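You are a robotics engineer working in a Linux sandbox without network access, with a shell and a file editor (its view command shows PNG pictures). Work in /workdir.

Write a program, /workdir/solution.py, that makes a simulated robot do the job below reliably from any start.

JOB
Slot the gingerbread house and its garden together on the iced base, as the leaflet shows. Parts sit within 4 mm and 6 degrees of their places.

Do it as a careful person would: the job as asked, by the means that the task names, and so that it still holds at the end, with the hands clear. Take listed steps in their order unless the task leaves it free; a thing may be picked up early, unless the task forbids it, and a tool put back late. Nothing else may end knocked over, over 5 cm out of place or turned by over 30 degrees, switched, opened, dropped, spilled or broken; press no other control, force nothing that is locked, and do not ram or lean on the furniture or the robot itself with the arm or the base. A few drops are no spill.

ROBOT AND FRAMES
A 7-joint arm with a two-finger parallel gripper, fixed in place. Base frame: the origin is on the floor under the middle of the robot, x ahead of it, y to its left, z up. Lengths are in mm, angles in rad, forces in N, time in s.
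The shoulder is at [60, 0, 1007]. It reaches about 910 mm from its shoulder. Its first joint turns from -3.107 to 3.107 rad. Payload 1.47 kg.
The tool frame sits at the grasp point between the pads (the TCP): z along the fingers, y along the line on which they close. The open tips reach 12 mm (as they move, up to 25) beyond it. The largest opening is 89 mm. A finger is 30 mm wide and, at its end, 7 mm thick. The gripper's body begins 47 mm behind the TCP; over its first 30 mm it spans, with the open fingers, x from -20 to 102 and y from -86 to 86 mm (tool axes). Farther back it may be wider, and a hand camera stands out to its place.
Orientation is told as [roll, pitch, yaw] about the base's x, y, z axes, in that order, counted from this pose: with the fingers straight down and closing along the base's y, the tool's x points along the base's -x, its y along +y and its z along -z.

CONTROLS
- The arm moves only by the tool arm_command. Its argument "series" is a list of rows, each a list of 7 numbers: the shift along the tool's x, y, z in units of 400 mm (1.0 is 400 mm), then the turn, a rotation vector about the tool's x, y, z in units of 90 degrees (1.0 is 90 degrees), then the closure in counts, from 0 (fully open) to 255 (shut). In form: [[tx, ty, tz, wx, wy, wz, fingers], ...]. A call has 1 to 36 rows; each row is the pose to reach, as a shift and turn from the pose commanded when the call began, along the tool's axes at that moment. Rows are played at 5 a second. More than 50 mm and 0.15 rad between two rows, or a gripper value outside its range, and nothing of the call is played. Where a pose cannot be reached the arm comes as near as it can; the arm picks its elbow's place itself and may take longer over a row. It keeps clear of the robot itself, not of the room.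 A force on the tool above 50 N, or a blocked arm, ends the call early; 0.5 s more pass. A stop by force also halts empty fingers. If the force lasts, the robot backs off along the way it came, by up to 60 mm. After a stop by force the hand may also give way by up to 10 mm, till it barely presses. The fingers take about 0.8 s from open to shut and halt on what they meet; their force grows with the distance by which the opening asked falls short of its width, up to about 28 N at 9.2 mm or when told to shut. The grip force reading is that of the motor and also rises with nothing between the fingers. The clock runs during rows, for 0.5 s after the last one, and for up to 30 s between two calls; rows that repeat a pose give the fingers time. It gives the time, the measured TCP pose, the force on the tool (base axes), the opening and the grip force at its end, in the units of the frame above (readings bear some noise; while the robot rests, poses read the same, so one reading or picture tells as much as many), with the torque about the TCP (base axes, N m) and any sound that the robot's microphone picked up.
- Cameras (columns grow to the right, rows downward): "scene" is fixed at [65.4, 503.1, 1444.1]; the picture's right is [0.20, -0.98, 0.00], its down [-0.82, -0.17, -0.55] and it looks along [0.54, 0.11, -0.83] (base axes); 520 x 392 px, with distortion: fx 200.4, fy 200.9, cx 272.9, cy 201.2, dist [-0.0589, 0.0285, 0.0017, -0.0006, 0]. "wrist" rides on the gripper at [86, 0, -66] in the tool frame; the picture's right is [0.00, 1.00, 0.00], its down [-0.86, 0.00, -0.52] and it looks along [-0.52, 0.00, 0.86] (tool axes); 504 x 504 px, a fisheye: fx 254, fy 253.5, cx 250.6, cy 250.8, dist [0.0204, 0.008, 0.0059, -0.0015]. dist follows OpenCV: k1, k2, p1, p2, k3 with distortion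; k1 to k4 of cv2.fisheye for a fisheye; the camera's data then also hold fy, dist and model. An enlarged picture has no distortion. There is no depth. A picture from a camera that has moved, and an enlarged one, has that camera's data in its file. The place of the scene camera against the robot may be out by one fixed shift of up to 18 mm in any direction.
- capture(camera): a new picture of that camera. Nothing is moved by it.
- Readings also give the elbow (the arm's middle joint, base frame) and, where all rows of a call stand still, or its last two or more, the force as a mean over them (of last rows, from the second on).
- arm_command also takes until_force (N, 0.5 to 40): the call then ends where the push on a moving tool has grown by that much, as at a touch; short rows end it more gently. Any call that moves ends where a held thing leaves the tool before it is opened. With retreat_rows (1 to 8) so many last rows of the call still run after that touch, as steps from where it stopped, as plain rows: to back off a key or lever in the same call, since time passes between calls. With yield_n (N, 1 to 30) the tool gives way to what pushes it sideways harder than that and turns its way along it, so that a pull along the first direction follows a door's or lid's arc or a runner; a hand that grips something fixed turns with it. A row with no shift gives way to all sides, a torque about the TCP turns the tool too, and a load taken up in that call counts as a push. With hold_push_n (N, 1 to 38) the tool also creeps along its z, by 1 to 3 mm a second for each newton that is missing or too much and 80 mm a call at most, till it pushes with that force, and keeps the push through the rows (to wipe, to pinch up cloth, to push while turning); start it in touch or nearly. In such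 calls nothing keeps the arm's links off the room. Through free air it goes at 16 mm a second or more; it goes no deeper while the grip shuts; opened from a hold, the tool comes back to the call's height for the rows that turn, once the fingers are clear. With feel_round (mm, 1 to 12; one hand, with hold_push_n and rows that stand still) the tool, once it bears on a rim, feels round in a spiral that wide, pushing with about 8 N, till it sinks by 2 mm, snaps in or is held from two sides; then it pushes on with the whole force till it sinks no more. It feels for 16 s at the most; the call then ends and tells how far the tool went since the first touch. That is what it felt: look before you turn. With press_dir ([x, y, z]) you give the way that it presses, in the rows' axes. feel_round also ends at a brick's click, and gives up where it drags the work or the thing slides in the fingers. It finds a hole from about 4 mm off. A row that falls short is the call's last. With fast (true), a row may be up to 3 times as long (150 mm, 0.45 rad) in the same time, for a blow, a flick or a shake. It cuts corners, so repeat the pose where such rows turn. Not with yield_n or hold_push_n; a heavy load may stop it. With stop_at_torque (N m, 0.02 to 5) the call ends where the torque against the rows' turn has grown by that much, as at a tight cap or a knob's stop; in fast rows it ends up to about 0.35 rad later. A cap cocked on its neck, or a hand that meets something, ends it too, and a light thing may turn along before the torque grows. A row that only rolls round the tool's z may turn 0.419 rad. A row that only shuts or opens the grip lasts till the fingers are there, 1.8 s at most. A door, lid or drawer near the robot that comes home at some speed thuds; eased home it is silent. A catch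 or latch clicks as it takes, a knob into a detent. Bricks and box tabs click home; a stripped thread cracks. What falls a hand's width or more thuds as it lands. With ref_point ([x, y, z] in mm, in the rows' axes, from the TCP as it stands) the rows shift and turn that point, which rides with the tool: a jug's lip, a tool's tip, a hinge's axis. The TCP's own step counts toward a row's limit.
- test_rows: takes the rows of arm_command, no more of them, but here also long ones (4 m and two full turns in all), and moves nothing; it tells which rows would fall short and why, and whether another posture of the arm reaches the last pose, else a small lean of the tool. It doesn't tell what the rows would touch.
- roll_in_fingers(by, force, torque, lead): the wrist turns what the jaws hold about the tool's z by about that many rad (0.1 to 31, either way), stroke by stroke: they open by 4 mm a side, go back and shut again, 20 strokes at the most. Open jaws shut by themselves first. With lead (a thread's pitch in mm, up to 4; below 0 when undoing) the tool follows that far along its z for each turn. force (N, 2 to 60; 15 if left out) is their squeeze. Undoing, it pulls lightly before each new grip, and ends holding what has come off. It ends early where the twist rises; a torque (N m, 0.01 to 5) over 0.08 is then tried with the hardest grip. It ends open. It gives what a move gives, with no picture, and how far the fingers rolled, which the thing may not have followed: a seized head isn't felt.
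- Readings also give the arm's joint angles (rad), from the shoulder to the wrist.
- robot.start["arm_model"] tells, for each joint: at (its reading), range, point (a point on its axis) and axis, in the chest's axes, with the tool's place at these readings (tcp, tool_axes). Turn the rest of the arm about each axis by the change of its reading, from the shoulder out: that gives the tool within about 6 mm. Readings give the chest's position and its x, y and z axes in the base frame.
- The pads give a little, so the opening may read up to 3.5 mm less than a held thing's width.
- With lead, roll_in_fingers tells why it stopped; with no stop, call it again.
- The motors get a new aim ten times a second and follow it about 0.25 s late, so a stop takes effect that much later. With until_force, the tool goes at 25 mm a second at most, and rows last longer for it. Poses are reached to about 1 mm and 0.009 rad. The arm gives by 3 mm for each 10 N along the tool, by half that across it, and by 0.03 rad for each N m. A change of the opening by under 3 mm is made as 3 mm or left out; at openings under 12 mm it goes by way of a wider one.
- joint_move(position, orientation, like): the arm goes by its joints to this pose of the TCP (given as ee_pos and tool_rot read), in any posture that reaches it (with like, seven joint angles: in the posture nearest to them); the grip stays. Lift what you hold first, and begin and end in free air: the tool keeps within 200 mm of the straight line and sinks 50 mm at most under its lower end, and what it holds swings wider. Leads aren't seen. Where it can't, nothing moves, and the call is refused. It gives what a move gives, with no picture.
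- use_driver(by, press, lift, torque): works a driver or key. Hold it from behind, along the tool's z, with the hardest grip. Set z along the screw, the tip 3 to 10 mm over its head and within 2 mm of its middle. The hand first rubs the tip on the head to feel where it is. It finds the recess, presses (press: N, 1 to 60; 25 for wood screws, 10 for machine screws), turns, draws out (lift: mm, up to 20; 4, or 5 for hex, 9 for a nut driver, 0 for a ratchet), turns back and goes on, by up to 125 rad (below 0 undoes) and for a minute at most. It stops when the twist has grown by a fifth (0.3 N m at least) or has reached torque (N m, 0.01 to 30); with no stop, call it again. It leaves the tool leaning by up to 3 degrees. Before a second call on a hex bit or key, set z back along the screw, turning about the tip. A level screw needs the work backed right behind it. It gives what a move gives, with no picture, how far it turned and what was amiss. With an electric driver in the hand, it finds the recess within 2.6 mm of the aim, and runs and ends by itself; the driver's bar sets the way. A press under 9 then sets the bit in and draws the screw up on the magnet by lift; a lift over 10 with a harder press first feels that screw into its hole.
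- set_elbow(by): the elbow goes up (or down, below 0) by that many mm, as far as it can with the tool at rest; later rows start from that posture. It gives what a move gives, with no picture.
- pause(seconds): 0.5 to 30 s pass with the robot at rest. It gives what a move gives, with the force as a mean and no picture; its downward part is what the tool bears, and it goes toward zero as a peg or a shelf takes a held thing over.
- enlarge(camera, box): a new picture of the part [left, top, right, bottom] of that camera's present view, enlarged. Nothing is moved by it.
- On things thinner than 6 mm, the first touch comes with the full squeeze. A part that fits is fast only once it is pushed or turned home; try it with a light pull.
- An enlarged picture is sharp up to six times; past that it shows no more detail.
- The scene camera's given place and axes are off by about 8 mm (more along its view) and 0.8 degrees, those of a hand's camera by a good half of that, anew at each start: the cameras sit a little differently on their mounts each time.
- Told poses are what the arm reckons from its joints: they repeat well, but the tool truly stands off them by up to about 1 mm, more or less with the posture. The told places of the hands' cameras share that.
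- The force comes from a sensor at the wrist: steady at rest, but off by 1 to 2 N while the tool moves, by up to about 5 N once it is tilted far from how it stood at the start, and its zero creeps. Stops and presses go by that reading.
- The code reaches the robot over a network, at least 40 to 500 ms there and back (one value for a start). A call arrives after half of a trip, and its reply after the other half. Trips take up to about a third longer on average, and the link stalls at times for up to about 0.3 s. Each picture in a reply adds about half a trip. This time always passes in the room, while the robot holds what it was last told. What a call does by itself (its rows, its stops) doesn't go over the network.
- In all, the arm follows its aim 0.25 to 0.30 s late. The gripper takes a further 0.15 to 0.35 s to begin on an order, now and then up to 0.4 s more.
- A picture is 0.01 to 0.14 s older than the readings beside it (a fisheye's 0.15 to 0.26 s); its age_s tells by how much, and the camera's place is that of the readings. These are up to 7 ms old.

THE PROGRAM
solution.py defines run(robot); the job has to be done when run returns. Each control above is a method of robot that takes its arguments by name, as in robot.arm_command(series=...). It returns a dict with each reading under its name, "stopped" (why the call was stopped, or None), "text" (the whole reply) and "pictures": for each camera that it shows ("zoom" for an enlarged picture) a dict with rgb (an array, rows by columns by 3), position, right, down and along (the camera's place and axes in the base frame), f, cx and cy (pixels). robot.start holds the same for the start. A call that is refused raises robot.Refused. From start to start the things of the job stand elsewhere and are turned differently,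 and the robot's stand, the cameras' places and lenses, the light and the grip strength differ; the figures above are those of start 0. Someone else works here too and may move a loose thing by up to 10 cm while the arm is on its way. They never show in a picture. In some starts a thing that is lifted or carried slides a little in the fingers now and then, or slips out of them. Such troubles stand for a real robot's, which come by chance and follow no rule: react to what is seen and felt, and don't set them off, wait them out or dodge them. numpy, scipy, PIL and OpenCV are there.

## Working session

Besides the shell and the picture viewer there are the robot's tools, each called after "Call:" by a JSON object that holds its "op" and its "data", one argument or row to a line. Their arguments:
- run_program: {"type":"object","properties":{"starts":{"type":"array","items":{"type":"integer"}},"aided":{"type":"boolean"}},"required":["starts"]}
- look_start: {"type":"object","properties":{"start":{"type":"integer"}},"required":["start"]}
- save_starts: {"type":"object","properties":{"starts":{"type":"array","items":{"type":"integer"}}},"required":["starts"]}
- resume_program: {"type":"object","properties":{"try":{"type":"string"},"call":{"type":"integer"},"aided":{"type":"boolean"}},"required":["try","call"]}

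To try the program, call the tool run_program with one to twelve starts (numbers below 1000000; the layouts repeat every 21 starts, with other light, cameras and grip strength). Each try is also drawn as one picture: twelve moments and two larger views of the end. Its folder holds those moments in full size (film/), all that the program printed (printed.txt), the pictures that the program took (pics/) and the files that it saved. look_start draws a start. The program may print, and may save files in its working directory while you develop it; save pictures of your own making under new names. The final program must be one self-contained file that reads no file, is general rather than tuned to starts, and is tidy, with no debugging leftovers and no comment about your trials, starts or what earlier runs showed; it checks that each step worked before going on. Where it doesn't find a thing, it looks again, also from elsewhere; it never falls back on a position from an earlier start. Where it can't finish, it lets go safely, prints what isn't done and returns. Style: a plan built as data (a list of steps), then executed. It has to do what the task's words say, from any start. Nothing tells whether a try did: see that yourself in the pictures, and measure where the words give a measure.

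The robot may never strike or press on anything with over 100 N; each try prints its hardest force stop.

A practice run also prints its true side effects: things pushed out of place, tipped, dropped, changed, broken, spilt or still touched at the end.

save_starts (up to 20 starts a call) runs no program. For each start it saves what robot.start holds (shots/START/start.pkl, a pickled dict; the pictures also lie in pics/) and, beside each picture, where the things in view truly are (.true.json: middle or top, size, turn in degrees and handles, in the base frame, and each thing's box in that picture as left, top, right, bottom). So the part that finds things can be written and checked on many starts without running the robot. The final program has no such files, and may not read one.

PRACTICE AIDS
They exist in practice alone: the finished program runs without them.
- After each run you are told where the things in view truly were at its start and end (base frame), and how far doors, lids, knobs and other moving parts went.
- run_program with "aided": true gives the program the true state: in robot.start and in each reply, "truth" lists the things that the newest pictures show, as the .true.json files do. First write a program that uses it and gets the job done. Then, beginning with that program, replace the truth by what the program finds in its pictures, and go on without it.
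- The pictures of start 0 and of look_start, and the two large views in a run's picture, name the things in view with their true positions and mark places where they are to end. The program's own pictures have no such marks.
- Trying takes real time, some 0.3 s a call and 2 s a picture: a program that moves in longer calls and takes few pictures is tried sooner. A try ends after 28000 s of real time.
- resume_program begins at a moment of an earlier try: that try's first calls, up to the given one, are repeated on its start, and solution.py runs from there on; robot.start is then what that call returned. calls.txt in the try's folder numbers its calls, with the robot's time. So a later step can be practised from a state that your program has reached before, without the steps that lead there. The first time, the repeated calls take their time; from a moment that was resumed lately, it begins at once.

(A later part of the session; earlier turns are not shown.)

```bash
cd /workdir && cat src/45_search.py src/50_arm.py
```

```text
# ---------------------------------------------------------------------------------------------
# Finding things from afar by their colours
# ---------------------------------------------------------------------------------------------

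TABLE_HEIGHT = 740.0
CELL = 4.0
MAP = np.stack(np.meshgrid(np.arange(-350, 1150, CELL), np.arange(-900, 1100, CELL), indexing="ij"), -1)


def plane(height):
    return np.concatenate([MAP, np.full(MAP.shape[:2] + (1,), height)], -1)


def marks(colour, weight, points, height=0.0, frame=np.eye(4)):
    """Points of a thing, counted from the table, that should show a colour (or not, by the weight)."""
    points = np.array(points, float)
    if points.shape[1] == 2:
        points = np.c_[points, np.zeros(len(points))]
    return [(colour, weight / len(points), point) for point in carry(shift(z=height) @ frame, points)]


def both_sides(points):
    return list(points) + [(-point[0], *point[1:]) for point in points if point[0]]


BASE_BLANKS = both_sides([(0, 40), (20, 25), (20, 55), (80, 20), (80, 70), (115, 15), (65, -30), (65, -60),
                          (20, -80), (0, 97), (120, -68)]) + [(112, 70)]
BASE_MARKS = (marks(INK, 1.6, both_sides([(45, y) for y in (-8, 20, 40, 60, 88)] + [(0, 0), (25, 0), (0, 80), (25, 80)]
                                         + [(x, -94) for x in (52, 78, 104)] + [(102, -35), (92, -35), (102, -45)]
                                         + [(0, -32 - 21 * k) for k in range(4)]) + [(-112, 70)], BOARD)
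              + marks(INK, -1.6, BASE_BLANKS, BOARD) + marks(WHITE, 0.3, BASE_BLANKS, BOARD))
RACK_BLANKS = both_sides(list(product((20, 66, 110), (-30, -90, -150, -210))) + [(60, -240), (115, -240)])
RACK_MARKS = (marks(INK, 1.6, both_sides(list(product((20, 66, 112), (0, -60)))
                                         + [(34, -120), (100, -120), (45, -180), (87, -180), (0, -235)]), BOARD)
              + marks(INK, -1.6, RACK_BLANKS, BOARD) + marks(WHITE, 0.3, RACK_BLANKS, BOARD))
FULL_RACK_MARKS = (marks(BROWN, 0.3, both_sides([(x, y, 60) for x in (40, 66, 92) for y in (0, -60)]), 0)
                   + marks(BROWN, 0.15, both_sides([(x, -180, 35) for x in (45, 66, 87)]))
                   + marks(DARK_GREEN, 0.3, [(x + dx, -120, 35) for x in (-100, -34) for dx in (-10, 10)])
                   + marks(LIGHT_GREEN, 0.3, [(x + dx, -120, 35) for x in (100, 34) for dx in (-10, 10)])
                   + marks(WHITE, 0.1, both_sides([(0, -180), (60, -240), (115, -240), (120, -200)]), BOARD))
TRAY_MARKS = (marks(MINT, 0.6, both_sides([(125, y) for y in (70, 0, -80, -150, -205)] + [(0, 70), (0, 0), (60, -205)]),
                    BOARD)
              + marks(MINT, -0.6, both_sides([(150, y) for y in (60, -70, -200)] + [(90, 98), (90, -234)]), BOARD))
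FULL_TRAY_MARKS = (TRAY_MARKS + marks(MINT, -0.4, both_sides(list(product((30, 98), (-48, 0, 48)))), BOARD)
                   + marks(BROWN, 0.4, both_sides(list(product((64,), (-54, -24, 24, 54)))), BOARD + THICK))
LEAFLET_BLANKS = [(-100, 65), (-95, 35), (25, 65), (55, 45), (185, 50), (185, 20), (175, 285), (-165, 248), (190, 240),
                  (125, 235), (-105, 145), (-50, 145), (30, 20)]
LEAFLET_MARKS = (marks(INK, 1.6, [(x, 287) for x in range(-185, 100, 40)]
                       + [(-78, 232), (0, 228), (83, 232), (181, 205), (-152, 145), (-78, 112), (7, 145), (88, 145),
                          (173, 150), (-155, 55), (-30, 68), (-35, 55), (108, 62), (132, 62)], frame=LEANING)
                 + marks(INK, -1.6, LEAFLET_BLANKS, frame=LEANING) + marks(WHITE, 0.3, LEAFLET_BLANKS, frame=LEANING))


def colour_map(view, colour, height, ink_width):
    """How much each cell of a level plane shows a colour, and whether it is in view."""
    places = view.project(plane(height))
    pixels = view.sample(places)
    if colour == INK:
        brightness = pixels.min(-1)
        paper = cv2.morphologyEx(brightness, cv2.MORPH_CLOSE, np.ones((int(ink_width / CELL),) * 2))
        like = (1 - brightness / (paper + 0.02)) * ramp(paper, 0.35, 0.55)
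    else:
        like = likeness(colour, pixels)
    seen = view.shows(places) & (view.sample(places, view.cover([view.hand], 2)) == 0)
    return np.float32([like * seen, seen])


def vote(views, pattern, table, ink_width=24.0, blur=3.0, near=None):
    """The spot on the table, anywhere or near a pose, where a pattern of marks fits the views best, and how well."""
    maps, rim, best = {}, 85, (-np.inf, None)
    for colour, z in {(colour, round(point[2] / 10) * 10) for colour, _, point in pattern}:
        like, seen = sum(colour_map(view, colour, table + z, ink_width) for view in views)
        maps[colour, z] = np.pad(cv2.GaussianBlur(like / np.maximum(seen, 1), None, blur / CELL), rim)
    rows, columns = MAP.shape[:2]
    yaws, beyond = np.arange(0, 360, 3) * DEG, np.zeros((rows, columns), bool)
    if near is not None:
        yaws, beyond = bearing(near[:, 0]) + np.arange(-30, 31, 2) * DEG, np.linalg.norm(MAP - near[:2, 3], axis=2) > 160
    for yaw in yaws:
        score = -np.float32(beyond)
        cells = np.round(carry(turn(Z, yaw), [point for _, _, point in pattern])[:, :2] / CELL).astype(int) + rim
        for (colour, weight, point), (i, j) in zip(pattern, cells):
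            score += np.float32(weight) * maps[colour, round(point[2] / 10) * 10][i:i + rows, j:j + columns]
        if score.max() > best[0]:
            best = score.max(), spot(*MAP[np.unravel_index(score.argmax(), score.shape)], table, yaw)
    return best


def corners_and_curves(view, hidden, height):
    """How much each cell of a level plane shows edges that run in several directions, and whether it is in view."""
    places = view.project(plane(height))
    seen = cv2.erode(np.uint8(view.shows(places, 8) & (view.sample(places, hidden) == 0)), np.ones((3, 3)))
    slopes = np.array(np.gradient(np.log(view.sample(places) + 0.15), axis=(0, 1)))
    along, across = slopes * (seen / np.maximum(np.sqrt((slopes ** 2).sum((0, 3))) / 0.35, 1))[..., None]
    a, b, c, seen = (cv2.GaussianBlur(np.float32(image), None, 14 / CELL) for image in
                     ((along * along).sum(2), (along * across).sum(2), (across * across).sum(2), seen))
    return np.array([np.sqrt(np.maximum((a + c) / 2 - np.hypot((a - c) / 2, b), 0)), seen])


@lru_cache(maxsize=None)
def skin_of(shape):
    """Points spread over the skin of a shape, with their normals and colours."""
    points = np.random.default_rng(0).uniform(shape.low - 1, shape.high + 1, (60000, 3))
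    points = points[np.abs(shape.distance(points)) < 0.4][:160]
    nearest = np.argmin([solid.distance(points, 3) + 0.3 * (solid.colour == PLAIN) for solid in shape.solids], 0)
    colours = np.array([solid.colour for solid in shape.solids])[nearest]
    slopes = [shape.distance(points + step) - shape.distance(points - step) for step in 0.6 * np.eye(3)]
    return np.float32(points), np.float32(unit(np.stack(slopes, -1))), np.minimum(colours, WHITE)


class Sheet:
    """What a view shows round a point: a lost part's colours, where nothing known explains them, and borders."""

    CELL, HALF = 1.5, 110

    def __init__(self, view, shape, near, known):
        eye = view.pose[:3, 3]
        sight, self.distance = unit(near - eye), np.linalg.norm(near - eye)
        right = unit(np.cross(sight, view.pose[:3, 1]))
        self.frame, self.shape = pose(np.c_[right, np.cross(sight, right), sight], eye), shape
        steps = np.arange(-self.HALF, self.HALF + 1) * self.CELL
        points = carry(self.frame, np.stack(np.meshgrid(steps, steps, self.distance, indexing="ij"), -1)[:, :, 0])
        places = view.project(points)
        depth, expected = (column.reshape(len(steps), -1) for column in view.trace(points.reshape(-1, 3), known))
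        seen = view.shows(places, 6) & (view.sample(places, view.cover([view.hand], 2)) == 0)
        seen[[0, -1]] = seen[:, [0, -1]] = False
        self.depth = np.float32(minimum_filter(depth * (unit(points - eye) @ sight), 3) + 3)
        pixels = view.sample(places, cv2.GaussianBlur(view.pixels, None, 1))
        self.evidence = np.zeros((WHITE + 1,) + seen.shape, np.float32)
        for colour in set(skin_of(shape)[2]) - {WHITE}:
            like = minimum_filter(maximum_filter(likeness(colour, pixels), 5), 3)
            like -= grey_opening(np.maximum(like, ~seen), int(2 * shape.radius / self.CELL))
            explained = maximum_filter(np.isin(expected, (colour, PLAIN)), 3)
            self.evidence[colour] = np.clip(2 * like - 1, shape.gloss - 1, np.where(explained, 0.15, 1)) * seen
        slopes = np.array(np.gradient(np.log(pixels + 0.1), axis=(0, 1)))
        strength = np.sqrt((slopes ** 2).sum((0, 3))) + 1e-6
        square = np.linalg.norm(np.tensordot(circle(1, count=16)[:8], slopes, 1), axis=3) / strength
        borders = np.float32(ramp(strength, 0.03, 0.3) * square ** 6 * seen)
        self.borders = borders - uniform_filter(borders, (1, 9, 9))

    def cells(self, points):
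        """Where points in the sheet's frame are seen, and whether they are in the open."""
        cells = points[..., :2] * (self.distance / self.CELL / np.maximum(points[..., 2:], 1)) + (self.HALF + 0.5)
        i, j = np.moveaxis(cells.astype(int).clip(0, 2 * self.HALF), -1, 0)
        return i, j, points[..., 2] < self.depth[i, j]

    def speaks_for(self, points):
        i, j, clear = self.cells(carry(inverse(self.frame), points))
        return self.evidence[list(set(skin_of(self.shape)[2]) - {WHITE})].max(0)[i, j] * clear

    def agreement(self, poses):
        """How well the part, at each of the poses, shows its colours and has borders along its outline."""
        points, normals, colours = skin_of(self.shape)
        poses = np.float32(inverse(self.frame) @ poses)
        points, normals = carry_many(poses, points), normals @ poses[:, :3, :3].transpose(0, 2, 1)
        facing = -(normals @ np.float32(unit(points[:, 0]))[..., None])[..., 0]
        sectors = np.round(np.arctan2(normals[..., 1], normals[..., 0]) * (8 / np.pi)).astype(int) % 8
        i, j, clear = self.cells(points)
        return (clear * (self.evidence[colours, i, j] * np.maximum(facing, 0)
                         + 2 * self.borders[sectors, i, j] * np.maximum(1 - 3 * np.abs(facing), 0))).mean(1)


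def likely_poses(sheets, kind, near, relief):
    """The poses of a part that best explain the sheets: some at rest on level ground, and some turned any way.

    The relief holds the height of the ground in each cell of the map.
    """
    rng, shape, count = np.random.default_rng(0), kind.shape, 20000
    middle, skin = shift(*shape.centre), skin_of(shape)[0]
    cloud = rng.uniform((*near[:2] - 150, relief.min()), (*near[:2] + 150, relief.min() + 150), (10 * count, 3))
    says = np.array([sheet.speaks_for(cloud) for sheet in sheets], float)
    coloured = np.exp(2.5 * says.sum(0)) * (says.max(0) > 0) + 1e-9
    close = np.exp(-np.sum((cloud - near) ** 2, 1) / 25 ** 2)
    seeds = rng.choice(cloud, count, p=0.75 * coloured / coloured.sum() + 0.25 * close / close.sum())
    level = rng.choice([turn(Z, yaw * DEG) @ stood(shape, rest) for yaw in range(0, 360, 5) for rest in kind.rests], count)
    askew = np.tile(np.eye(4), (count, 1, 1))
    askew[:, :3, :3] = Rotation.from_quat(rng.normal(size=(count, 4))).as_matrix()

    def ground(points):
        cells = np.round((points[..., :2] - MAP[0, 0]) / CELL).astype(int).clip(0, np.array(relief.shape) - 1)
        return relief[cells[..., 0], cells[..., 1]]

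    def scores(poses):
        if len(poses) > 400:
            return np.concatenate([scores(batch) for batch in np.array_split(poses, len(poses) // 400 + 1)])
        points = carry_many(poses, skin[::4] - shape.centre)
        heights = points[..., 2] - ground(points)
        return (sum(sheet.agreement(poses @ inverse(middle)) for sheet in sheets)
                - 2 * np.mean(heights < -3, 1) - 0.15 * ramp(heights.min(1), 6, 15))

    found = []
    for poses, free, wanted in ((level, np.array([1, 1, 0, 0, 0, 1]), 4), (askew, np.ones(6), 5)):
        touching = carry_many(poses, rng.choice(skin, (count, 1)))[:, 0]
        poses[:, :3, 3] += (seeds - touching) * free[:3]
        poses = poses @ middle
        poses[:, 2, 3] += ground(poses[:, :3, 3]) * (1 - free[2])
        poses = poses[np.argsort(-scores(poses))[:200]]
        for size in np.geomspace(1, 0.1, 14):
            steps = rng.normal(size=(len(poses), 24, 6)) * free * size * freedom(0.15 * shape.radius, 14)
            steps[:, 0] = 0
            tries = poses[:, None].repeat(24, 1)
            tries[..., :3, :3] = (Rotation.from_rotvec(steps[..., 3:].reshape(-1, 3)).as_matrix().reshape(-1, 24, 3, 3)
                                  @ tries[..., :3, :3])
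            tries[..., :3, 3] += steps[..., :3]
            poses = tries[np.arange(len(poses)), scores(tries.reshape(-1, 4, 4)).reshape(-1, 24).argmax(1)]
        best = []
        for T in poses[np.argsort(-scores(poses))] @ inverse(middle):
            outline = carry(T, shape.points[::10])
            if all(shape.distance(carry(inverse(other), outline), 20).max() > 0.15 * shape.radius for other in best):
                best.append(T)
            if len(best) == wanted:
                break
        found += best
    return found


def grey_gains(pixels):
    """The gains that make the bright, pale ones among these pixels grey."""
    pixels = pixels.reshape(-1, 3).astype(float)
    pale = pixels[(pixels.max(1) < 250) & (np.ptp(pixels, axis=1) < 0.3 * pixels.max(1))]
    if len(pale) < 20:
        return np.ones(3)
    bright = pale[pale.sum(1) >= np.percentile(pale.sum(1), 70)]
    colour = np.median(bright / bright.mean(1, keepdims=True), axis=0)
    return colour.mean() / colour


# ---------------------------------------------------------------------------------------------
# The arm
# ---------------------------------------------------------------------------------------------

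FINGERS_DOWN = pose(np.diag([-1.0, 1.0, -1.0]))


class Trouble(Exception):
    """A step didn't go as planned."""


class Kinematics:
    """Forward and inverse kinematics, for many postures at once."""

    def __init__(self, start):
        model = start["arm_model"]
        chest = pose(np.array(start["chest axes"]).T, start["chest position"])
        self.zero = np.array(model["at"])
        self.low, self.high = np.array(model["range"]).T + [[0.15], [-0.15]]
        self.low[0], self.high[0] = -2.3, 2.3
        self.points = carry(chest, model["point"])
        self.axes = unit(np.array(model["axis"]) @ chest[:3, :3].T)
        self.tool = pose(Rotation.from_matrix(chest[:3, :3] @ np.array(model["tool_axes"]).T).as_matrix(),
                         carry(chest, model["tcp"]))

    def forward(self, joints):
        turns = Rotation.from_rotvec((self.axes * (joints - self.zero)[..., None]).reshape(-1, 3))
        turns = turns.as_matrix().reshape(-1, 7, 3, 3)
        R, t = np.tile(np.eye(3), (len(joints), 1, 1)), np.zeros((len(joints), 3))
        points, axes = [], []
        for k in range(7):
            points.append(R @ self.points[k] + t)
            axes.append(R @ self.axes[k])
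            R = R @ turns[:, k]
            t = points[-1] - R @ self.points[k]
        return R @ self.tool[:3, 3] + t, R @ self.tool[:3, :3], np.stack(points, 1), np.stack(axes, 1)

    def solve(self, poses, joints):
        """Postures for the poses, found from the given ones, and by how much each misses."""
        for k in range(30):
            tcp, axes_of_tool, points, axes = self.forward(joints)
            turns = Rotation.from_matrix(poses[:, :3, :3] @ axes_of_tool.transpose(0, 2, 1)).as_rotvec()
            error = np.concatenate([poses[:, :3, 3] - tcp, 200 * turns], 1)
            miss = np.linalg.norm(error, axis=1)
            loose = ((joints > self.low) & (joints < self.high)) | (k % 4 == 0)
            J = np.concatenate([np.cross(axes, tcp[:, None] - points), 200 * axes], 2)
            J *= (loose * (1, 1, 0.3, 1, 1, 1, 1))[..., None]
            damped = J.transpose(0, 2, 1) @ J + (20 + 5 * miss)[:, None, None] * np.eye(6)
            step = (J @ np.linalg.solve(damped, error[..., None]))[..., 0] * (1, 1, 0.3, 1, 1, 1, 1)
            step *= np.minimum(1, 0.6 / (np.abs(step).max(1, keepdims=True) + 1e-9))
            joints = np.clip(joints + step, self.low, self.high)
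        return joints, miss

    def outward(self, point):
        return unit((point - self.points[1]) * (1, 1, 0))

    def swivel(self, joints):
        """How far the elbow is swung away from its highest place."""
        shoulder, elbow, wrist = self.forward(joints[None])[2][0, 1::2]
        upright, arm = (unit(np.cross(wrist - shoulder, v)) for v in (Z, elbow - shoulder))
        return np.arccos(np.clip(upright @ arm, -1, 1))

    def stretch(self, poses):
        """How far the wrist has to be from the shoulder, at least, for each pose."""
        wrist = carry(inverse(self.tool), self.points[5])
        shoulder = ((self.points[1] - poses[..., :3, 3])[..., None, :] @ poses[..., :3, :3])[..., 0, :]
        return np.hypot(np.linalg.norm(shoulder[..., :2], axis=-1) - np.hypot(*wrist[:2]), shoulder[..., 2] - wrist[2])

    def strain(self, poses):
        """What it costs to reach that far: infinite where out of reach."""
        stretch = self.stretch(poses)
        return np.where(stretch < 642, 4 * ramp(stretch, 610, 645) ** 2, np.inf)

    def postures(self, poses):
        """The elbow-up posture for each pose, and how awkward it is: infinite where out of reach."""
        poses = np.reshape(poses, (-1, 4, 4))
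        seeds = np.tile([0, 0.3, 0, 1.6, 0, 1.2, 0], (len(poses), 3, 1))
        seeds[..., 0] = bearing(self.outward(poses[:, :3, 3]).T)[:, None]
        seeds[..., 6] = (-2.1, 0, 2.1)
        joints, miss = self.solve(poses.repeat(3, 0), seeds.reshape(-1, 7))
        awkward = (2 * ramp(np.abs(joints[:, 6]), 2.5, 2.9) + 3 * ramp(-joints[:, 5], -0.6, -0.2)
                   + 4 * (joints[:, 5] < 0.15) + 2 * ramp(np.abs(joints[:, 4]), 1.0, 2.0) + joints[:, 2] ** 2)
        awkward = np.where(miss < 2, awkward, np.inf).reshape(-1, 3) + self.strain(poses)[:, None]
        return joints.reshape(-1, 3, 7)[np.arange(len(poses)), awkward.argmin(1)], awkward.min(1)


def tool_turn(yaw, lean=0.0, towards=0.0):
    """The tool with its camera side to the bearing yaw and its fingers leaning towards another."""
    return turn((np.sin(towards), -np.cos(towards), 0), lean) @ turn(Z, yaw + np.pi) @ FINGERS_DOWN


def yaw_and_lean(T):
    """Splits the tool's turn into a yaw and a lean that follows it, as a rotation vector."""
    lean = unit(np.cross(-Z, T[:3, 2])) * np.arccos(np.clip(-T[2, 2], -1, 1))
    return bearing((turn(lean, -1) @ T)[:3, 0]), lean


def steps_through(poses, step, swing):
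    """The poses after the first, filled in and thinned out to even steps of at most that size."""
    moves = np.array([between(A, B) for A, B in zip(poses, poses[1:])])
    sizes = np.maximum(np.linalg.norm(moves[:, :3], axis=1) / step, np.linalg.norm(moves[:, 3:], axis=1) / swing)
    ends = np.cumsum(sizes + 1e-9)
    steps = []
    for along in np.linspace(0, ends[-1], int(np.ceil(ends[-1])) + 1)[1:]:
        k = min(np.searchsorted(ends, along), len(ends) - 1)
        steps.append(poses[k] @ twist(moves[k] * (1 - (ends[k] - along) / (sizes[k] + 1e-9))))
    return steps


class Arm:
    """Commands the robot and keeps its latest readings.

    Rows count from the pose last commanded, about which the readings scatter. That pose, the aim,
    is reckoned from the rows sent and from the mean of the readings since the last long move. The
    hand camera's pictures tell the tool's pose a little differently, and all poses go by them.
    """

    def __init__(self, robot):
        self.robot, self.kinematics, self.tool = robot, Kinematics(robot.start), Frame(np.eye(4))
        self.offset = np.eye(4)
        self.take(robot.start)
        self.closure = self.counts(self.opening)

    @property
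    def pose(self):
        return self.tool.local

    def take(self, reply, aim=None):
        angles, position = reply["tool_rot"], reply["ee_pos"]
        self.reading = pose(Rotation.from_euler("xyz", angles).as_matrix(), position) @ FINGERS_DOWN
        self.tool.local = self.reading @ self.offset
        self.wrench = np.array([reply["ft_force"], 1000 * np.array(reply["ft_torque"])])
        self.joints, self.opening = np.array(reply["joint angles"]), reply["gripper_width"]
        self.stopped, self.holds = reply.get("stopped"), reply["grip_force"] > 1 and self.opening > 3
        if aim is None or self.stopped or apart(aim, self.aim)[0] > 20 or apart(aim, self.pose)[0] > 2:
            self.aim, self.readings = self.pose, 1
        else:
            self.readings = min(self.readings + 1, 4)
            self.aim = aim @ twist(between(aim, self.pose) / self.readings)

    def sighted(self, T):
        """Takes up the tool's pose as a picture tells it."""
        offset = inverse(self.reading) @ T
        self.aim, self.offset, self.tool.local = self.aim @ inverse(self.offset) @ offset, offset, T

    @staticmethod
    def counts(opening):
        return int(np.interp(opening, [0, 22.4, 30, 47.3, 88.8], [255, 190, 170, 120, 0]))

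    def send(self, poses, **options):
        """One call with a row for each pose. Tells whether nothing stopped it."""
        scale = np.r_[[400] * 3, [np.pi / 2] * 3]
        rows = [(between(self.aim, T) / scale).tolist() + [self.closure] for T in poses]
        self.take(self.robot.arm_command(series=rows, **options), poses[-1])
        return not self.stopped

    def follow(self, poses, step=36.0, swing=0.12, **options):
        """Goes through the poses and comes to rest. Tells whether it got to the last one."""
        poses = list(poses)
        while poses:
            poses = steps_through([self.aim] + poses, step, swing)
            far = [apart(self.aim, T)[1] > 2.6 or apart(self.aim, T)[0] > 395 for T in poses[:34]] + [True]
            rows, poses = poses[:far.index(True)], poses[far.index(True):]
            if not self.send(rows + rows[-1:] * (0 if poses else 2), **options):
                return False
            if apart(self.pose, rows[-1])[0] > 8:
                return False
        return True

    def settle(self, T, away):
        """Goes to a pose close by. The arm ignores tiny steps, so it comes to it from a little way off."""
        aside = shift(*(2.5 * away)) @ T @ turn(T[:3, :3].T @ away, 1.25 * DEG)
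        return self.send(steps_through([self.aim, aside], 8, 0.05) + [aside, T, T, T])

    def fingers(self, opening):
        self.closure = self.counts(opening)
        aim, readings = self.aim, self.readings
        if self.send([aim]):
            self.aim, self.readings = aim, readings

    def raise_elbow(self):
        with suppress(self.robot.Refused):
            self.take(self.robot.set_elbow(by=300))

    def is_tangled(self):
        return self.joints[5] < 0.1 or np.abs(self.joints[[0, 4]]).max() > 2.45

    def jump(self, T, joints):
        """Goes to the pose by the joints. Tells whether it got there."""
        angles = Rotation.from_matrix((T @ FINGERS_DOWN)[:3, :3]).as_euler("xyz")
        try:
            self.take(self.robot.joint_move(position=T[:3, 3].tolist(), orientation=angles.tolist(),
                                            like=joints.tolist()))
        except self.robot.Refused:
            return False
        return apart(self.pose, T)[0] < 5

    def sweep(self, start, goal, windings):
        """Poses round the robot from the start to the goal, with whole turns added to the tool's yaw."""
        centre = self.kinematics.points[1] * (1, 1, 0)
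        ends = []
        for T in (start, goal):
            x, y, z = T[:3, 3] - centre
            yaw, lean = yaw_and_lean(T)
            ends.append([np.hypot(x, y), np.arctan2(y, x), z, yaw, *lean])
        ends[1][3] = ends[0][3] + wrap(ends[1][3] - ends[0][3]) + 2 * np.pi * windings
        return [spot(*(centre + (radius * np.cos(angle), radius * np.sin(angle), z))) @ turn(lean, 1) @ tool_turn(yaw)
                for radius, angle, z, yaw, *lean in np.linspace(*ends, 25)]

    def windings(self, goal, joints):
        """The whole turns to add to the tool's yaw, so that the wrist ends as in that posture."""
        tcp, axes, _, _ = self.kinematics.forward(np.linspace(self.joints, joints, 30))
        yaws = np.unwrap([yaw_and_lean(pose(R, p))[0] for R, p in zip(axes, tcp)])
        return round((yaws[-1] - yaws[0] - wrap(yaw_and_lean(goal)[0] - yaw_and_lean(self.pose)[0])) / (2 * np.pi))
```

```bash
cd /workdir && cat src/60_plan.py src/65_grips.py
```

```text
# ---------------------------------------------------------------------------------------------
# The plan
# ---------------------------------------------------------------------------------------------

# A pinch: the point between the pads, the line on which they close, the width, and what it costs.
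# One that skims takes a part that lies flat, with the pads' corners just over the ground.
Pinch = namedtuple("Pinch", "point axis width cost skims", defaults=(0, False))
Step = namedtuple("Step", "kind label place entry board stock")

AS_IS = (np.eye(4),)
EITHER_WAY = (np.eye(4), turn(Z, np.pi))
ON_A_FACE = (UPRIGHT, UPRIGHT.T)
ON_AN_END = (turn(Y, np.pi / 2), turn(Y, -np.pi / 2))
FIRMLY = 8.0


def flips(group, point):
    """The turns of a symmetry group about a point."""
    return np.array([shift(*point) @ pose(R) @ shift(*-point) for R in Rotation.create_group(group).as_matrix()])


def rocked(axis, degrees):
    """A part's move as it tips in its slot."""
    return shift(z=DEPTH / 2) @ turn(axis, degrees * DEG) @ shift(z=-DEPTH / 2)


class Kind:
    """What is alike in the parts of one kind.

    rests: how it may be turned where it lies on level ground
    stances: how it may be turned where it is stood in a spare slot, to be gripped anew
    squeeze: how far past its width the fingers are told to close, for gingerbread dents
    window: by how much it may miss its place, along its x and y, and still go in
    slack, wobble: how far it can shift, and turn about its axes, where it stands in stock
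    sway: by how many degrees it may be tilted when it hasn't gone in right
    lean: by how many degrees its own weight tips it to its +x, till the hole stops it
    lookalikes: the moves after which it looks much as before
    """

    def __init__(self, shape, symmetries, pinches, rests=ON_A_FACE, stances=(), squeeze=4.6, window=(0.8, 0.5),
                 slack=2, wobble=(4, 0.05, 2), sway=4, lean=0, lookalikes=None):
        self.shape, self.symmetries, self.pinches = shape, symmetries, pinches
        self.rests, self.stances, self.squeeze, self.window = rests, stances, squeeze, window
        self.settles = rocked(Y, lean)
        self.lookalikes = flips("D2", shape.centre) if lookalikes is None else lookalikes
        self.play, self.misfit = freedom((slack, slack, 0.05), wobble), freedom(2, (sway, sway, 4))


class Place(Frame):
    """Where a part is set, along z. The stance is its pose there.

    entry: how far over the place it first meets what takes it, or 0 where it is just set down
    """

    def __init__(self, T, board, entry, window=(2, 2), stance=np.eye(4)):
        self.put(T, board)
        self.entry, self.window, self.stance = entry, np.array(window), stance

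    def goal(self, offset=(0, 0), level=0.0):
        return self.pose @ shift(*offset, level) @ self.stance


class Part(Body):
    """A part of the kit, with the step that puts it in its place."""

    def __init__(self, step, local, parent=None):
        super().__init__(step.label, step.kind.shape, local, parent)
        self.kind, self.step, self.puts, self.rounds = step.kind, step, 0, 0

    @property
    def middle(self):
        return carry(self.pose, self.shape.centre)

    def error(self, base):
        """How far the part's middle is from its place, and by what angle it is turned from it."""
        middle, place = shift(*self.shape.centre), base.pose @ self.step.place @ self.kind.settles
        return min((apart(place @ T @ middle, self.pose @ middle) for T in self.kind.symmetries),
                   key=lambda error: error[1])

    def level_side(self):
        """The way that is up if the part is all but level, as it may lie on the ground; else None."""
        up = max((self.pose[:3, :3] @ rest[2, :3] for rest in self.kind.rests), key=lambda up: up[2])
        return up if up[2] > np.cos(4 * DEG) else None


class Hold(Frame):
    """Where a part is pinched: y across the pads, and z towards what is up at the part's goal."""

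    def __init__(self, tool, part, transfer, origin):
        up = unit((transfer.place.goal() @ transfer.grip)[2, :3] * (1, 0, 1))
        tip = fingertip(transfer.width)
        pads = np.array(list(product(range(-15, 16), [transfer.width / 2], tip - np.arange(20))))
        gaps = part.shape.distance(carry(transfer.grip, pads), 20)
        super().__init__(pose(np.c_[np.cross(Y, up), Y, up], pads[gaps < gaps.min() + 1].mean(0) * (1, 0, 1)), tool)
        self.first, self.width, self.origin, self.place = self.local, transfer.width, origin, transfer.place
        self.flat = transfer.width < THICK + 3 and abs(transfer.grip[1, 1]) > 0.9
        self.lay_level, self.measured, self.felt = part.level_side() is not None, False, False
        part.local, part.parent = inverse(transfer.grip @ self.local), self

    def play(self, slid):
        """How far the part may be off in the fingers.

        The pads keep a flat one parallel. It may have been taken off centre, and later a touch may turn it.
        """
        if not self.flat:
            return freedom((1.5, 0.4, 0.02), 1.5 if self.measured else 0.7)
        if slid:
            return freedom((2, 0.4, 0.5 if self.felt else 4), (0.15, 2, 0.15))
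        along, deep, turned = (0.1, 0.1, 1.5) if self.measured else (1.5, 0.5, 0.2)
        return freedom((along, 0.4, deep), (0.15, turned, 0.15))

    def likeliest(self):
        return self.first @ twist(between(self.first, self.local) * (self.flat, 0, 1, 0, self.flat, 0))

    def let_out(self, depth):
        """Takes in that the part reaches that much farther down than it seemed to."""
        self.local, self.felt = self.first @ shift(z=between(self.first, self.local)[2] - depth), True


def by_faces(shape, width=THICK, pitch=5):
    """Pinches across the faces of a flat part."""
    points = np.array(list(product(np.arange(-60, 61, pitch), [0], np.arange(2, 108, 3))), float)
    return [Pinch(point, Y, width) for point in points[shape.distance(points, 9) < 8]]


def by_edges(width, xs, zs, degrees=0, cost=3):
    """Pinches across the edges of a flat part, on a line that slopes down to its +x by that angle."""
    return [Pinch(np.array([x, 0.0, z]), turn(Y, degrees * DEG)[:3, 0], width, cost, True) for x, z in product(xs, zs)]


def round_about(heights, width, angles=range(0, 180, 15), cost=0):
    """Pinches across the z axis of a round part."""
    return [Pinch(Z * z, turn(Z, angle * DEG)[:3, 0], width, cost) for z in heights for angle in angles]


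TREE_TIPS = by_edges(54, [0], [12]) + by_edges(45.4, [0], [31]) + by_edges(34.8, [0], [49])
GABLE_TABS = by_edges(13, [39.1], [83.4], 40) + by_edges(13, [-39.1], [83.4], -40)

WALLS = Kind(WALL, EITHER_WAY, by_faces(WALL) + by_edges(62, (-50, -25, 0, 25, 50), [31], 90), stances=ON_AN_END)
DOORS = Kind(DOOR, EITHER_WAY, by_faces(DOOR) + by_edges(30, [0], (15, 25, 31)), stances=AS_IS, squeeze=FIRMLY)
GABLES = Kind(GABLE, EITHER_WAY, by_faces(GABLE) + GABLE_TABS)
SNOWMEN = Kind(SNOWMAN, AS_IS, round_about([38], 22.6, range(-30, 31, 15)) + round_about([16.5], 30),
               AS_IS + (turn(X, 98 * DEG),), squeeze=FIRMLY, window=(0.65, 0.65), wobble=0.3)
ROOFS = Kind(ROOF, EITHER_WAY, round_about([13], 18, [0]) + round_about([13], 18, range(15, 180, 15), 9), AS_IS,
             squeeze=4, window=(2, 0.8), wobble=(0.05, 0.05, 4), lookalikes=flips("D2", THICK / 2 * Z))
CHIMNEYS = Kind(CHIMNEY, EITHER_WAY, round_about([30], 31.2, [0]) + round_about([30], 27.2, [90]),
                AS_IS + ON_A_FACE + ON_AN_END + (turn(X, np.pi),), squeeze=4, window=(2, 2), wobble=(0.05, 0.05, 4),
                sway=0.3, lookalikes=flips("O", CHIMNEY.centre))
DARK_TREES = Kind(DARK_TREE, EITHER_WAY, by_faces(DARK_TREE) + TREE_TIPS, stances=AS_IS)
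LIGHT_TREES = Kind(LIGHT_TREE, EITHER_WAY, by_faces(LIGHT_TREE) + TREE_TIPS, stances=AS_IS)
CANES = Kind(CANE, AS_IS, by_faces(CANE, 8) + by_edges(8, [0], (24, 28, 32, 35, 38)), squeeze=FIRMLY,
             window=(0.45, 0.45), slack=0.5, wobble=(1.5, 0.5, 10), lean=5.5,
             lookalikes=np.concatenate([shift(z=z) @ flips("D12", 26 * Z) for z in (-8, 0, 8)]))
FENCES = Kind(FENCE, EITHER_WAY, by_faces(FENCE) + by_edges(70, [0], (15, 26)) + by_edges(36.4, (-28, 0, 28), [18.2], 90),
              stances=ON_AN_END)


def in_slot(x, y, degrees=0):
    return spot(x, y, -DEPTH, degrees * DEG)


def in_stock(x, y):
    return shift(x, y, -STOCK_DEPTH)


def in_hole(x, y):
    return in_stock(x, y) @ turn(Y, 2 * DEG)


def on_slope(side):
    return shift(35.8 * side, 40, 69.8) @ turn(Y, SLOPE * side)


# The leaflet's steps. Places are in the base's frame, the entry is how far over its place a part
# first meets what takes it, and the stock is where the kit holds the part.
PLAN = [
    Step(WALLS, "left side wall", in_slot(-45, 40, 90), DEPTH, "rack", in_stock(66, -60)),
    Step(WALLS, "right side wall", in_slot(45, 40, 90), DEPTH, "rack", in_stock(-66, -60)),
    Step(DOORS, "door", in_slot(0, -12), DEPTH, "rack", in_stock(0, -235)),
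    Step(GABLES, "back gable", in_slot(0, 80), 62, "rack", in_stock(66, 0)),
    Step(GABLES, "front gable", in_slot(0, 0), 62, "rack", in_stock(-66, 0)),
    Step(SNOWMEN, "snowman", in_slot(-112, 70), DEPTH, None, None),
    Step(ROOFS, "left roof panel", on_slope(-1), 11, "tray", shift(-64)),
    Step(ROOFS, "right roof panel", on_slope(1), 11, "tray", shift(64)),
    Step(CHIMNEYS, "chimney", shift(0, 40, 96.9), 0, "tray", shift(0, -177)),
    Step(DARK_TREES, "left dark tree half", in_slot(-102, -35), DEPTH, "rack", in_stock(-34, -120)),
    Step(DARK_TREES, "right dark tree half", in_slot(102, -35), DEPTH, "rack", in_stock(-100, -120)),
    Step(LIGHT_TREES, "left light tree half", in_slot(-102, -35, 90), 66, "rack", in_stock(34, -120)),
    Step(LIGHT_TREES, "right light tree half", in_slot(102, -35, 90), 66, "rack", in_stock(100, -120)),
    Step(CANES, "left candy cane", in_slot(-34, -58, 180), DEPTH, "tray", in_hole(-95.7, -113)),
    Step(CANES, "right candy cane", in_slot(34, -58), DEPTH, "tray", in_hole(-35.7, -113)),
    Step(FENCES, "left fence", in_slot(-78, -94), DEPTH, "rack", in_stock(66, -180)),
    Step(FENCES, "right fence", in_slot(78, -94), DEPTH, "rack", in_stock(-66, -180)),
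]

SPARE_SLOTS = [step.place for step in PLAN if step.kind is FENCES]


# ---------------------------------------------------------------------------------------------
# Choosing a grip
# ---------------------------------------------------------------------------------------------

# A transfer: the tool's pose on the part, the part's width there, and the place to which it is to go.
Transfer = namedtuple("Transfer", "grip width place cost")

STANDOFF = 45.0
PAD = 15.0


def gap_for(width):
    """The opening with which the fingers pass a part of that width."""
    return int(min(89, width + 10))


def grip_costs(shape, poses, pinch):
    """How poorly the pads hold a shape from each of the tool's poses: infinite where they can't."""
    cell, width = 1.5 if pinch.skims else 3, pinch.width
    pads = np.array(list(product(np.arange(cell / 2 - PAD, PAD, cell), (-0.5, 0.5), -np.arange(1.2, 38, cell))))
    points = pads * (1, width, 1) + Z * fingertip(width)
    touched = carry_many(poses, points)
    gaps = shape.distance(touched)
    touch = (gaps < 1.0) * (1 if pinch.skims else ramp(-pads[:, 2], -1, 12))
    area = cell ** 2 * np.minimum(touch[:, pads[:, 1] < 0].sum(1), touch[:, pads[:, 1] > 0].sum(1))
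    share = touch / (touch.sum(1, keepdims=True) + 1e-9)
    lever = np.abs((share * touched[..., 0]).sum(1) - shape.points[:, 0].mean())
    part = carry_many(np.linalg.inv(poses), shape.points[::8])
    unfit = (hand(gap_for(width))[1].distance(part).min(1) < 1) | (gaps.min(1) < -0.6) | (area < 4 * cell)
    return (2 * np.log(900 / np.clip(area, 1, 900)) + lever / 20 + np.abs(share @ points[:, 0]) / 15
            + 1.5 * ramp(-part[..., 0].mean(1), 0, 15) + np.where(unfit, np.inf, 0))


def approaches(shape, pinch):
    """The tool's poses, in the part's frame, that make the pinch."""
    point, axis, width = pinch[:3]
    if pinch.skims:
        frames = [pose(np.c_[np.cross(side * axis, down), side * axis, down], point + (shape.high[1] - 0.5 + more) * down)
                  for side in (1, -1) for down in (Y, -Y) for more in (0, 5)]
        leans = [shift(x) @ turn(Y, angle * DEG) @ shift(np.sign(angle) * PAD)
                 for angle in range(-65, 66, 5) if abs(angle) > 10 for x in (-2, 0, 2)]
        moves = leans + [shift(x) for x in (-10.5, -5, 0, 5, 10.5)]
    else:
        across = unit(np.cross(axis, -Z if abs(axis[2]) < 0.9 else X))
        frames = [pose(np.c_[side * across, side * axis, np.cross(across, axis)], point) for side in (1, -1)]
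        bites = [(0, 12)] if width < 10 else list(product((-10, -5, 0, 5, 10), (2, 5, 8, 12, 16, 20)))
        moves = [turn(Y, angle * DEG) @ shift(-offset, 0, bite) for angle in range(0, 360, 10) for offset, bite in bites]
    return (np.array(frames)[:, None] @ np.array(moves) @ shift(z=-fingertip(width))).reshape(-1, 4, 4)


@lru_cache(maxsize=None)
def grips_of(kind):
    """Every way to hold a part: the tool's poses in the part's frame, the widths and the costs."""
    found = []
    for pinch in kind.pinches:
        poses = approaches(kind.shape, pinch)
        costs = pinch.cost + grip_costs(kind.shape, poses, pinch)
        found.append([column[costs < np.inf] for column in (poses, np.full(len(poses), float(pinch.width)), costs)])
    return [np.concatenate(column) for column in zip(*found)]


def lean_of(poses):
    return np.arccos(np.clip(-poses[..., 2, 2], -1, 1))


def leaning(poses):
    """What it costs to lean the hand so."""
    return np.where(lean_of(poses) < 66 * DEG, (lean_of(poses) / (32 * DEG)) ** 2, np.inf)


def crowding(room):
    """What it costs to pass things with so little room."""
    return np.where(room < 1.5, np.inf, 3 * ramp(-room, -6, -1.5) ** 2)


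def stubbing(poses, width, bodies, least):
    """Infinite where a fingertip would have less than that room as it closes on that width."""
    corners = np.array(list(product((-PAD, 0, PAD), (-1, 1), (0, -10))))
    tips = carry_many(poses, np.concatenate([corners * (1, opening / 2 + 4, 1) + Z * fingertip(opening)
                                             for opening in (width, gap_for(width))]))
    middle, stubbed = tips.mean((0, 1)), np.zeros(len(poses), bool)
    for body in bodies:
        if body.shape.distance(carry(inverse(body.pose), [middle]), 200)[0] < 200:
            stubbed |= body.shape.distance(carry(inverse(body.pose), tips), 2).min(1) < least
    return np.where(stubbed, np.inf, 0)


def choose_transfer(kinematics, part, places, scenery):
    """The best grip that takes the part from where it is to one of the places, or None.

    At a part that lies loose the fingertips may all but touch the ground.
    """
    grips, widths, own_costs = grips_of(part.kind)
    others, alone = [body for body in scenery if body is not part], [Body("", part.shape, np.eye(4))]
    best = Transfer(None, None, None, np.inf)
    for place, width in product(places, np.unique(widths)):
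        fingers = hand(gap_for(width))[1]
        ends, loose = (part.pose, place.goal()), (part.parent is None, place.parent is None)
        raised = (shift(z=25) @ part.pose, place.goal(level=place.entry + 10))
        eased = [shift(z=3 * lies) @ T for T, lies in zip(ends, loose)]
        quick = [lambda g: sum(leaning(T @ g) for T in ends),
                 lambda g: sum(np.maximum(kinematics.strain(T @ g), kinematics.strain(U @ g))
                               for T, U in zip(ends, raised))]
        quick += [lambda g, T=T, lies=lies: stubbing(T @ g, width, others, 0 if lies else 1.5)
                  for T, lies in zip(ends, loose)]
        thorough = [lambda g: crowding(3 * clearance(fingers, g, alone, 2))]
        thorough += [lambda g, T=T: crowding(clearance(fingers, T @ g, others, 6)) for T in eased]
        thorough += [lambda g, T=T: kinematics.postures(T @ g)[1] - kinematics.strain(T @ g) for T in ends]
        thorough += [lambda g, T=T, back=back: crowding(2 * clearance(fingers, T @ g @ shift(z=-back), others, 3))
                     for T in ends for back in (STANDOFF / 2, STANDOFF)]
        costs = own_costs.copy()

        def sift(rest, checks):
            for check in checks:
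                if len(rest):
                    costs[rest] += check(grips[rest])
                    rest = rest[costs[rest] < best.cost]
            return rest[np.argsort(costs[rest])]

        hopeful = sift(np.flatnonzero((widths == width) & (costs < best.cost)), quick)[:1500]
        for batch in np.array_split(hopeful, len(hopeful) // 25 + 1):
            for k in sift(batch[costs[batch] < best.cost], thorough)[:1]:
                best = Transfer(grips[k], width, place, costs[k])
    return best if best.cost < np.inf else None


class Planner:
    """Chooses where a part goes next: to its place or, where no grip suits both ends, somewhere on the way."""

    DETOUR = 5.0

    def __init__(self, scene):
        self.scene, self.base, self.kinematics = scene, scene.base, scene.mover.kinematics

    def best(self, part, places):
        others = [body for body in self.scene.bodies if body is not part]
        return choose_transfer(self.kinematics, part, places, others)

    def is_free(self, part, place):
        others = [other for other in self.scene.parts if other is not part and other in self.scene.bodies]
        return clearance(part.shape, place.goal(), others, 4)[0] > 3

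    def own_places(self, part, turns):
        step = part.step
        return [Place(self.base.pose @ step.place @ T, self.base, step.entry, part.kind.window) for T in turns]

    def spare_places(self, part):
        """Where the part can stand to be gripped anew: in a spare slot, or turned round in its own hole."""
        if part.kind in (SNOWMEN, CANES):
            places = self.own_places(part, [turn(Z, angle * DEG) for angle in range(30, 360, 30)])
        else:
            places = [Place(self.base.pose @ slot @ T, self.base, DEPTH, (4, 0.5), stood(part.shape, stance))
                      for slot, T, stance in product(SPARE_SLOTS, EITHER_WAY, part.kind.stances)]
        return [place for place in places if self.is_free(part, place)]

    def onward(self, part):
        """The best transfer to the part's place or to a spare one."""
        direct = self.best(part, self.own_places(part, part.kind.symmetries))
        if part.parent is None and not (direct and direct.cost < self.DETOUR):
            spare = self.best(part, self.spare_places(part))
            if spare and not (direct and direct.cost < spare.cost + self.DETOUR):
                return spare
        return direct

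    def clearings(self, part):
        """Points on the boards with room for the part, the roomiest first."""
        others = [body for body in self.scene.bodies if body is not part and isinstance(body, Part)]
        points = np.concatenate([carry(board.pose, [
            (x, y, 0) for x, y in product(*np.linspace(board.shape.low + 40, board.shape.high - 40, 9).T[:2])])
            for board in self.scene.boards.values()])
        room = np.min([body.shape.distance(carry(inverse(body.pose), points + 5 * Z), 20)
                       + ramp(np.linalg.norm(points - body.middle, axis=1) - body.shape.radius, 0, 100) * 100
                       for body in others], 0)
        score = room - 0.1 * np.linalg.norm(points - part.middle, axis=1) - 0.3 * np.abs(
            np.linalg.norm(points[:, :2] - self.kinematics.points[1, :2], axis=1) - 480)
        chosen = []
        for point in points[np.argsort(-score)]:
            if all(np.linalg.norm(point - other) > 70 for other in chosen):
                chosen.append(point)
        return chosen[:6]

    def aside(self, part):
        """A transfer that lays the part down somewhere clear, so that it can go on from there."""
        fallback = None
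        for point, rest in product(self.clearings(part), part.kind.rests):
            inward = bearing(-self.kinematics.outward(point))
            top = rest[:3, 0 if part.kind is WALLS else 2]
            for angle in (0, 30, -30, 60, -60, 90, -90, 180):
                place = Place(spot(*point, inward - bearing(top) + angle * DEG), None, 0, stance=stood(part.shape, rest))
                transfer = self.is_free(part, place) and self.best(part, [place])
                if transfer and self.would_go_on(part, place):
                    return transfer
                fallback = fallback or transfer
        return fallback

    def would_go_on(self, part, place):
        before = part.local, part.parent
        part.put(place.goal())
        transfer = self.onward(part)
        part.local, part.parent = before
        return transfer is not None

    def next_transfer(self, part):
        transfer = self.onward(part) or self.aside(part)
        if not transfer:
            raise Trouble(f"no grip suits the {part.name}")
        return transfer
```

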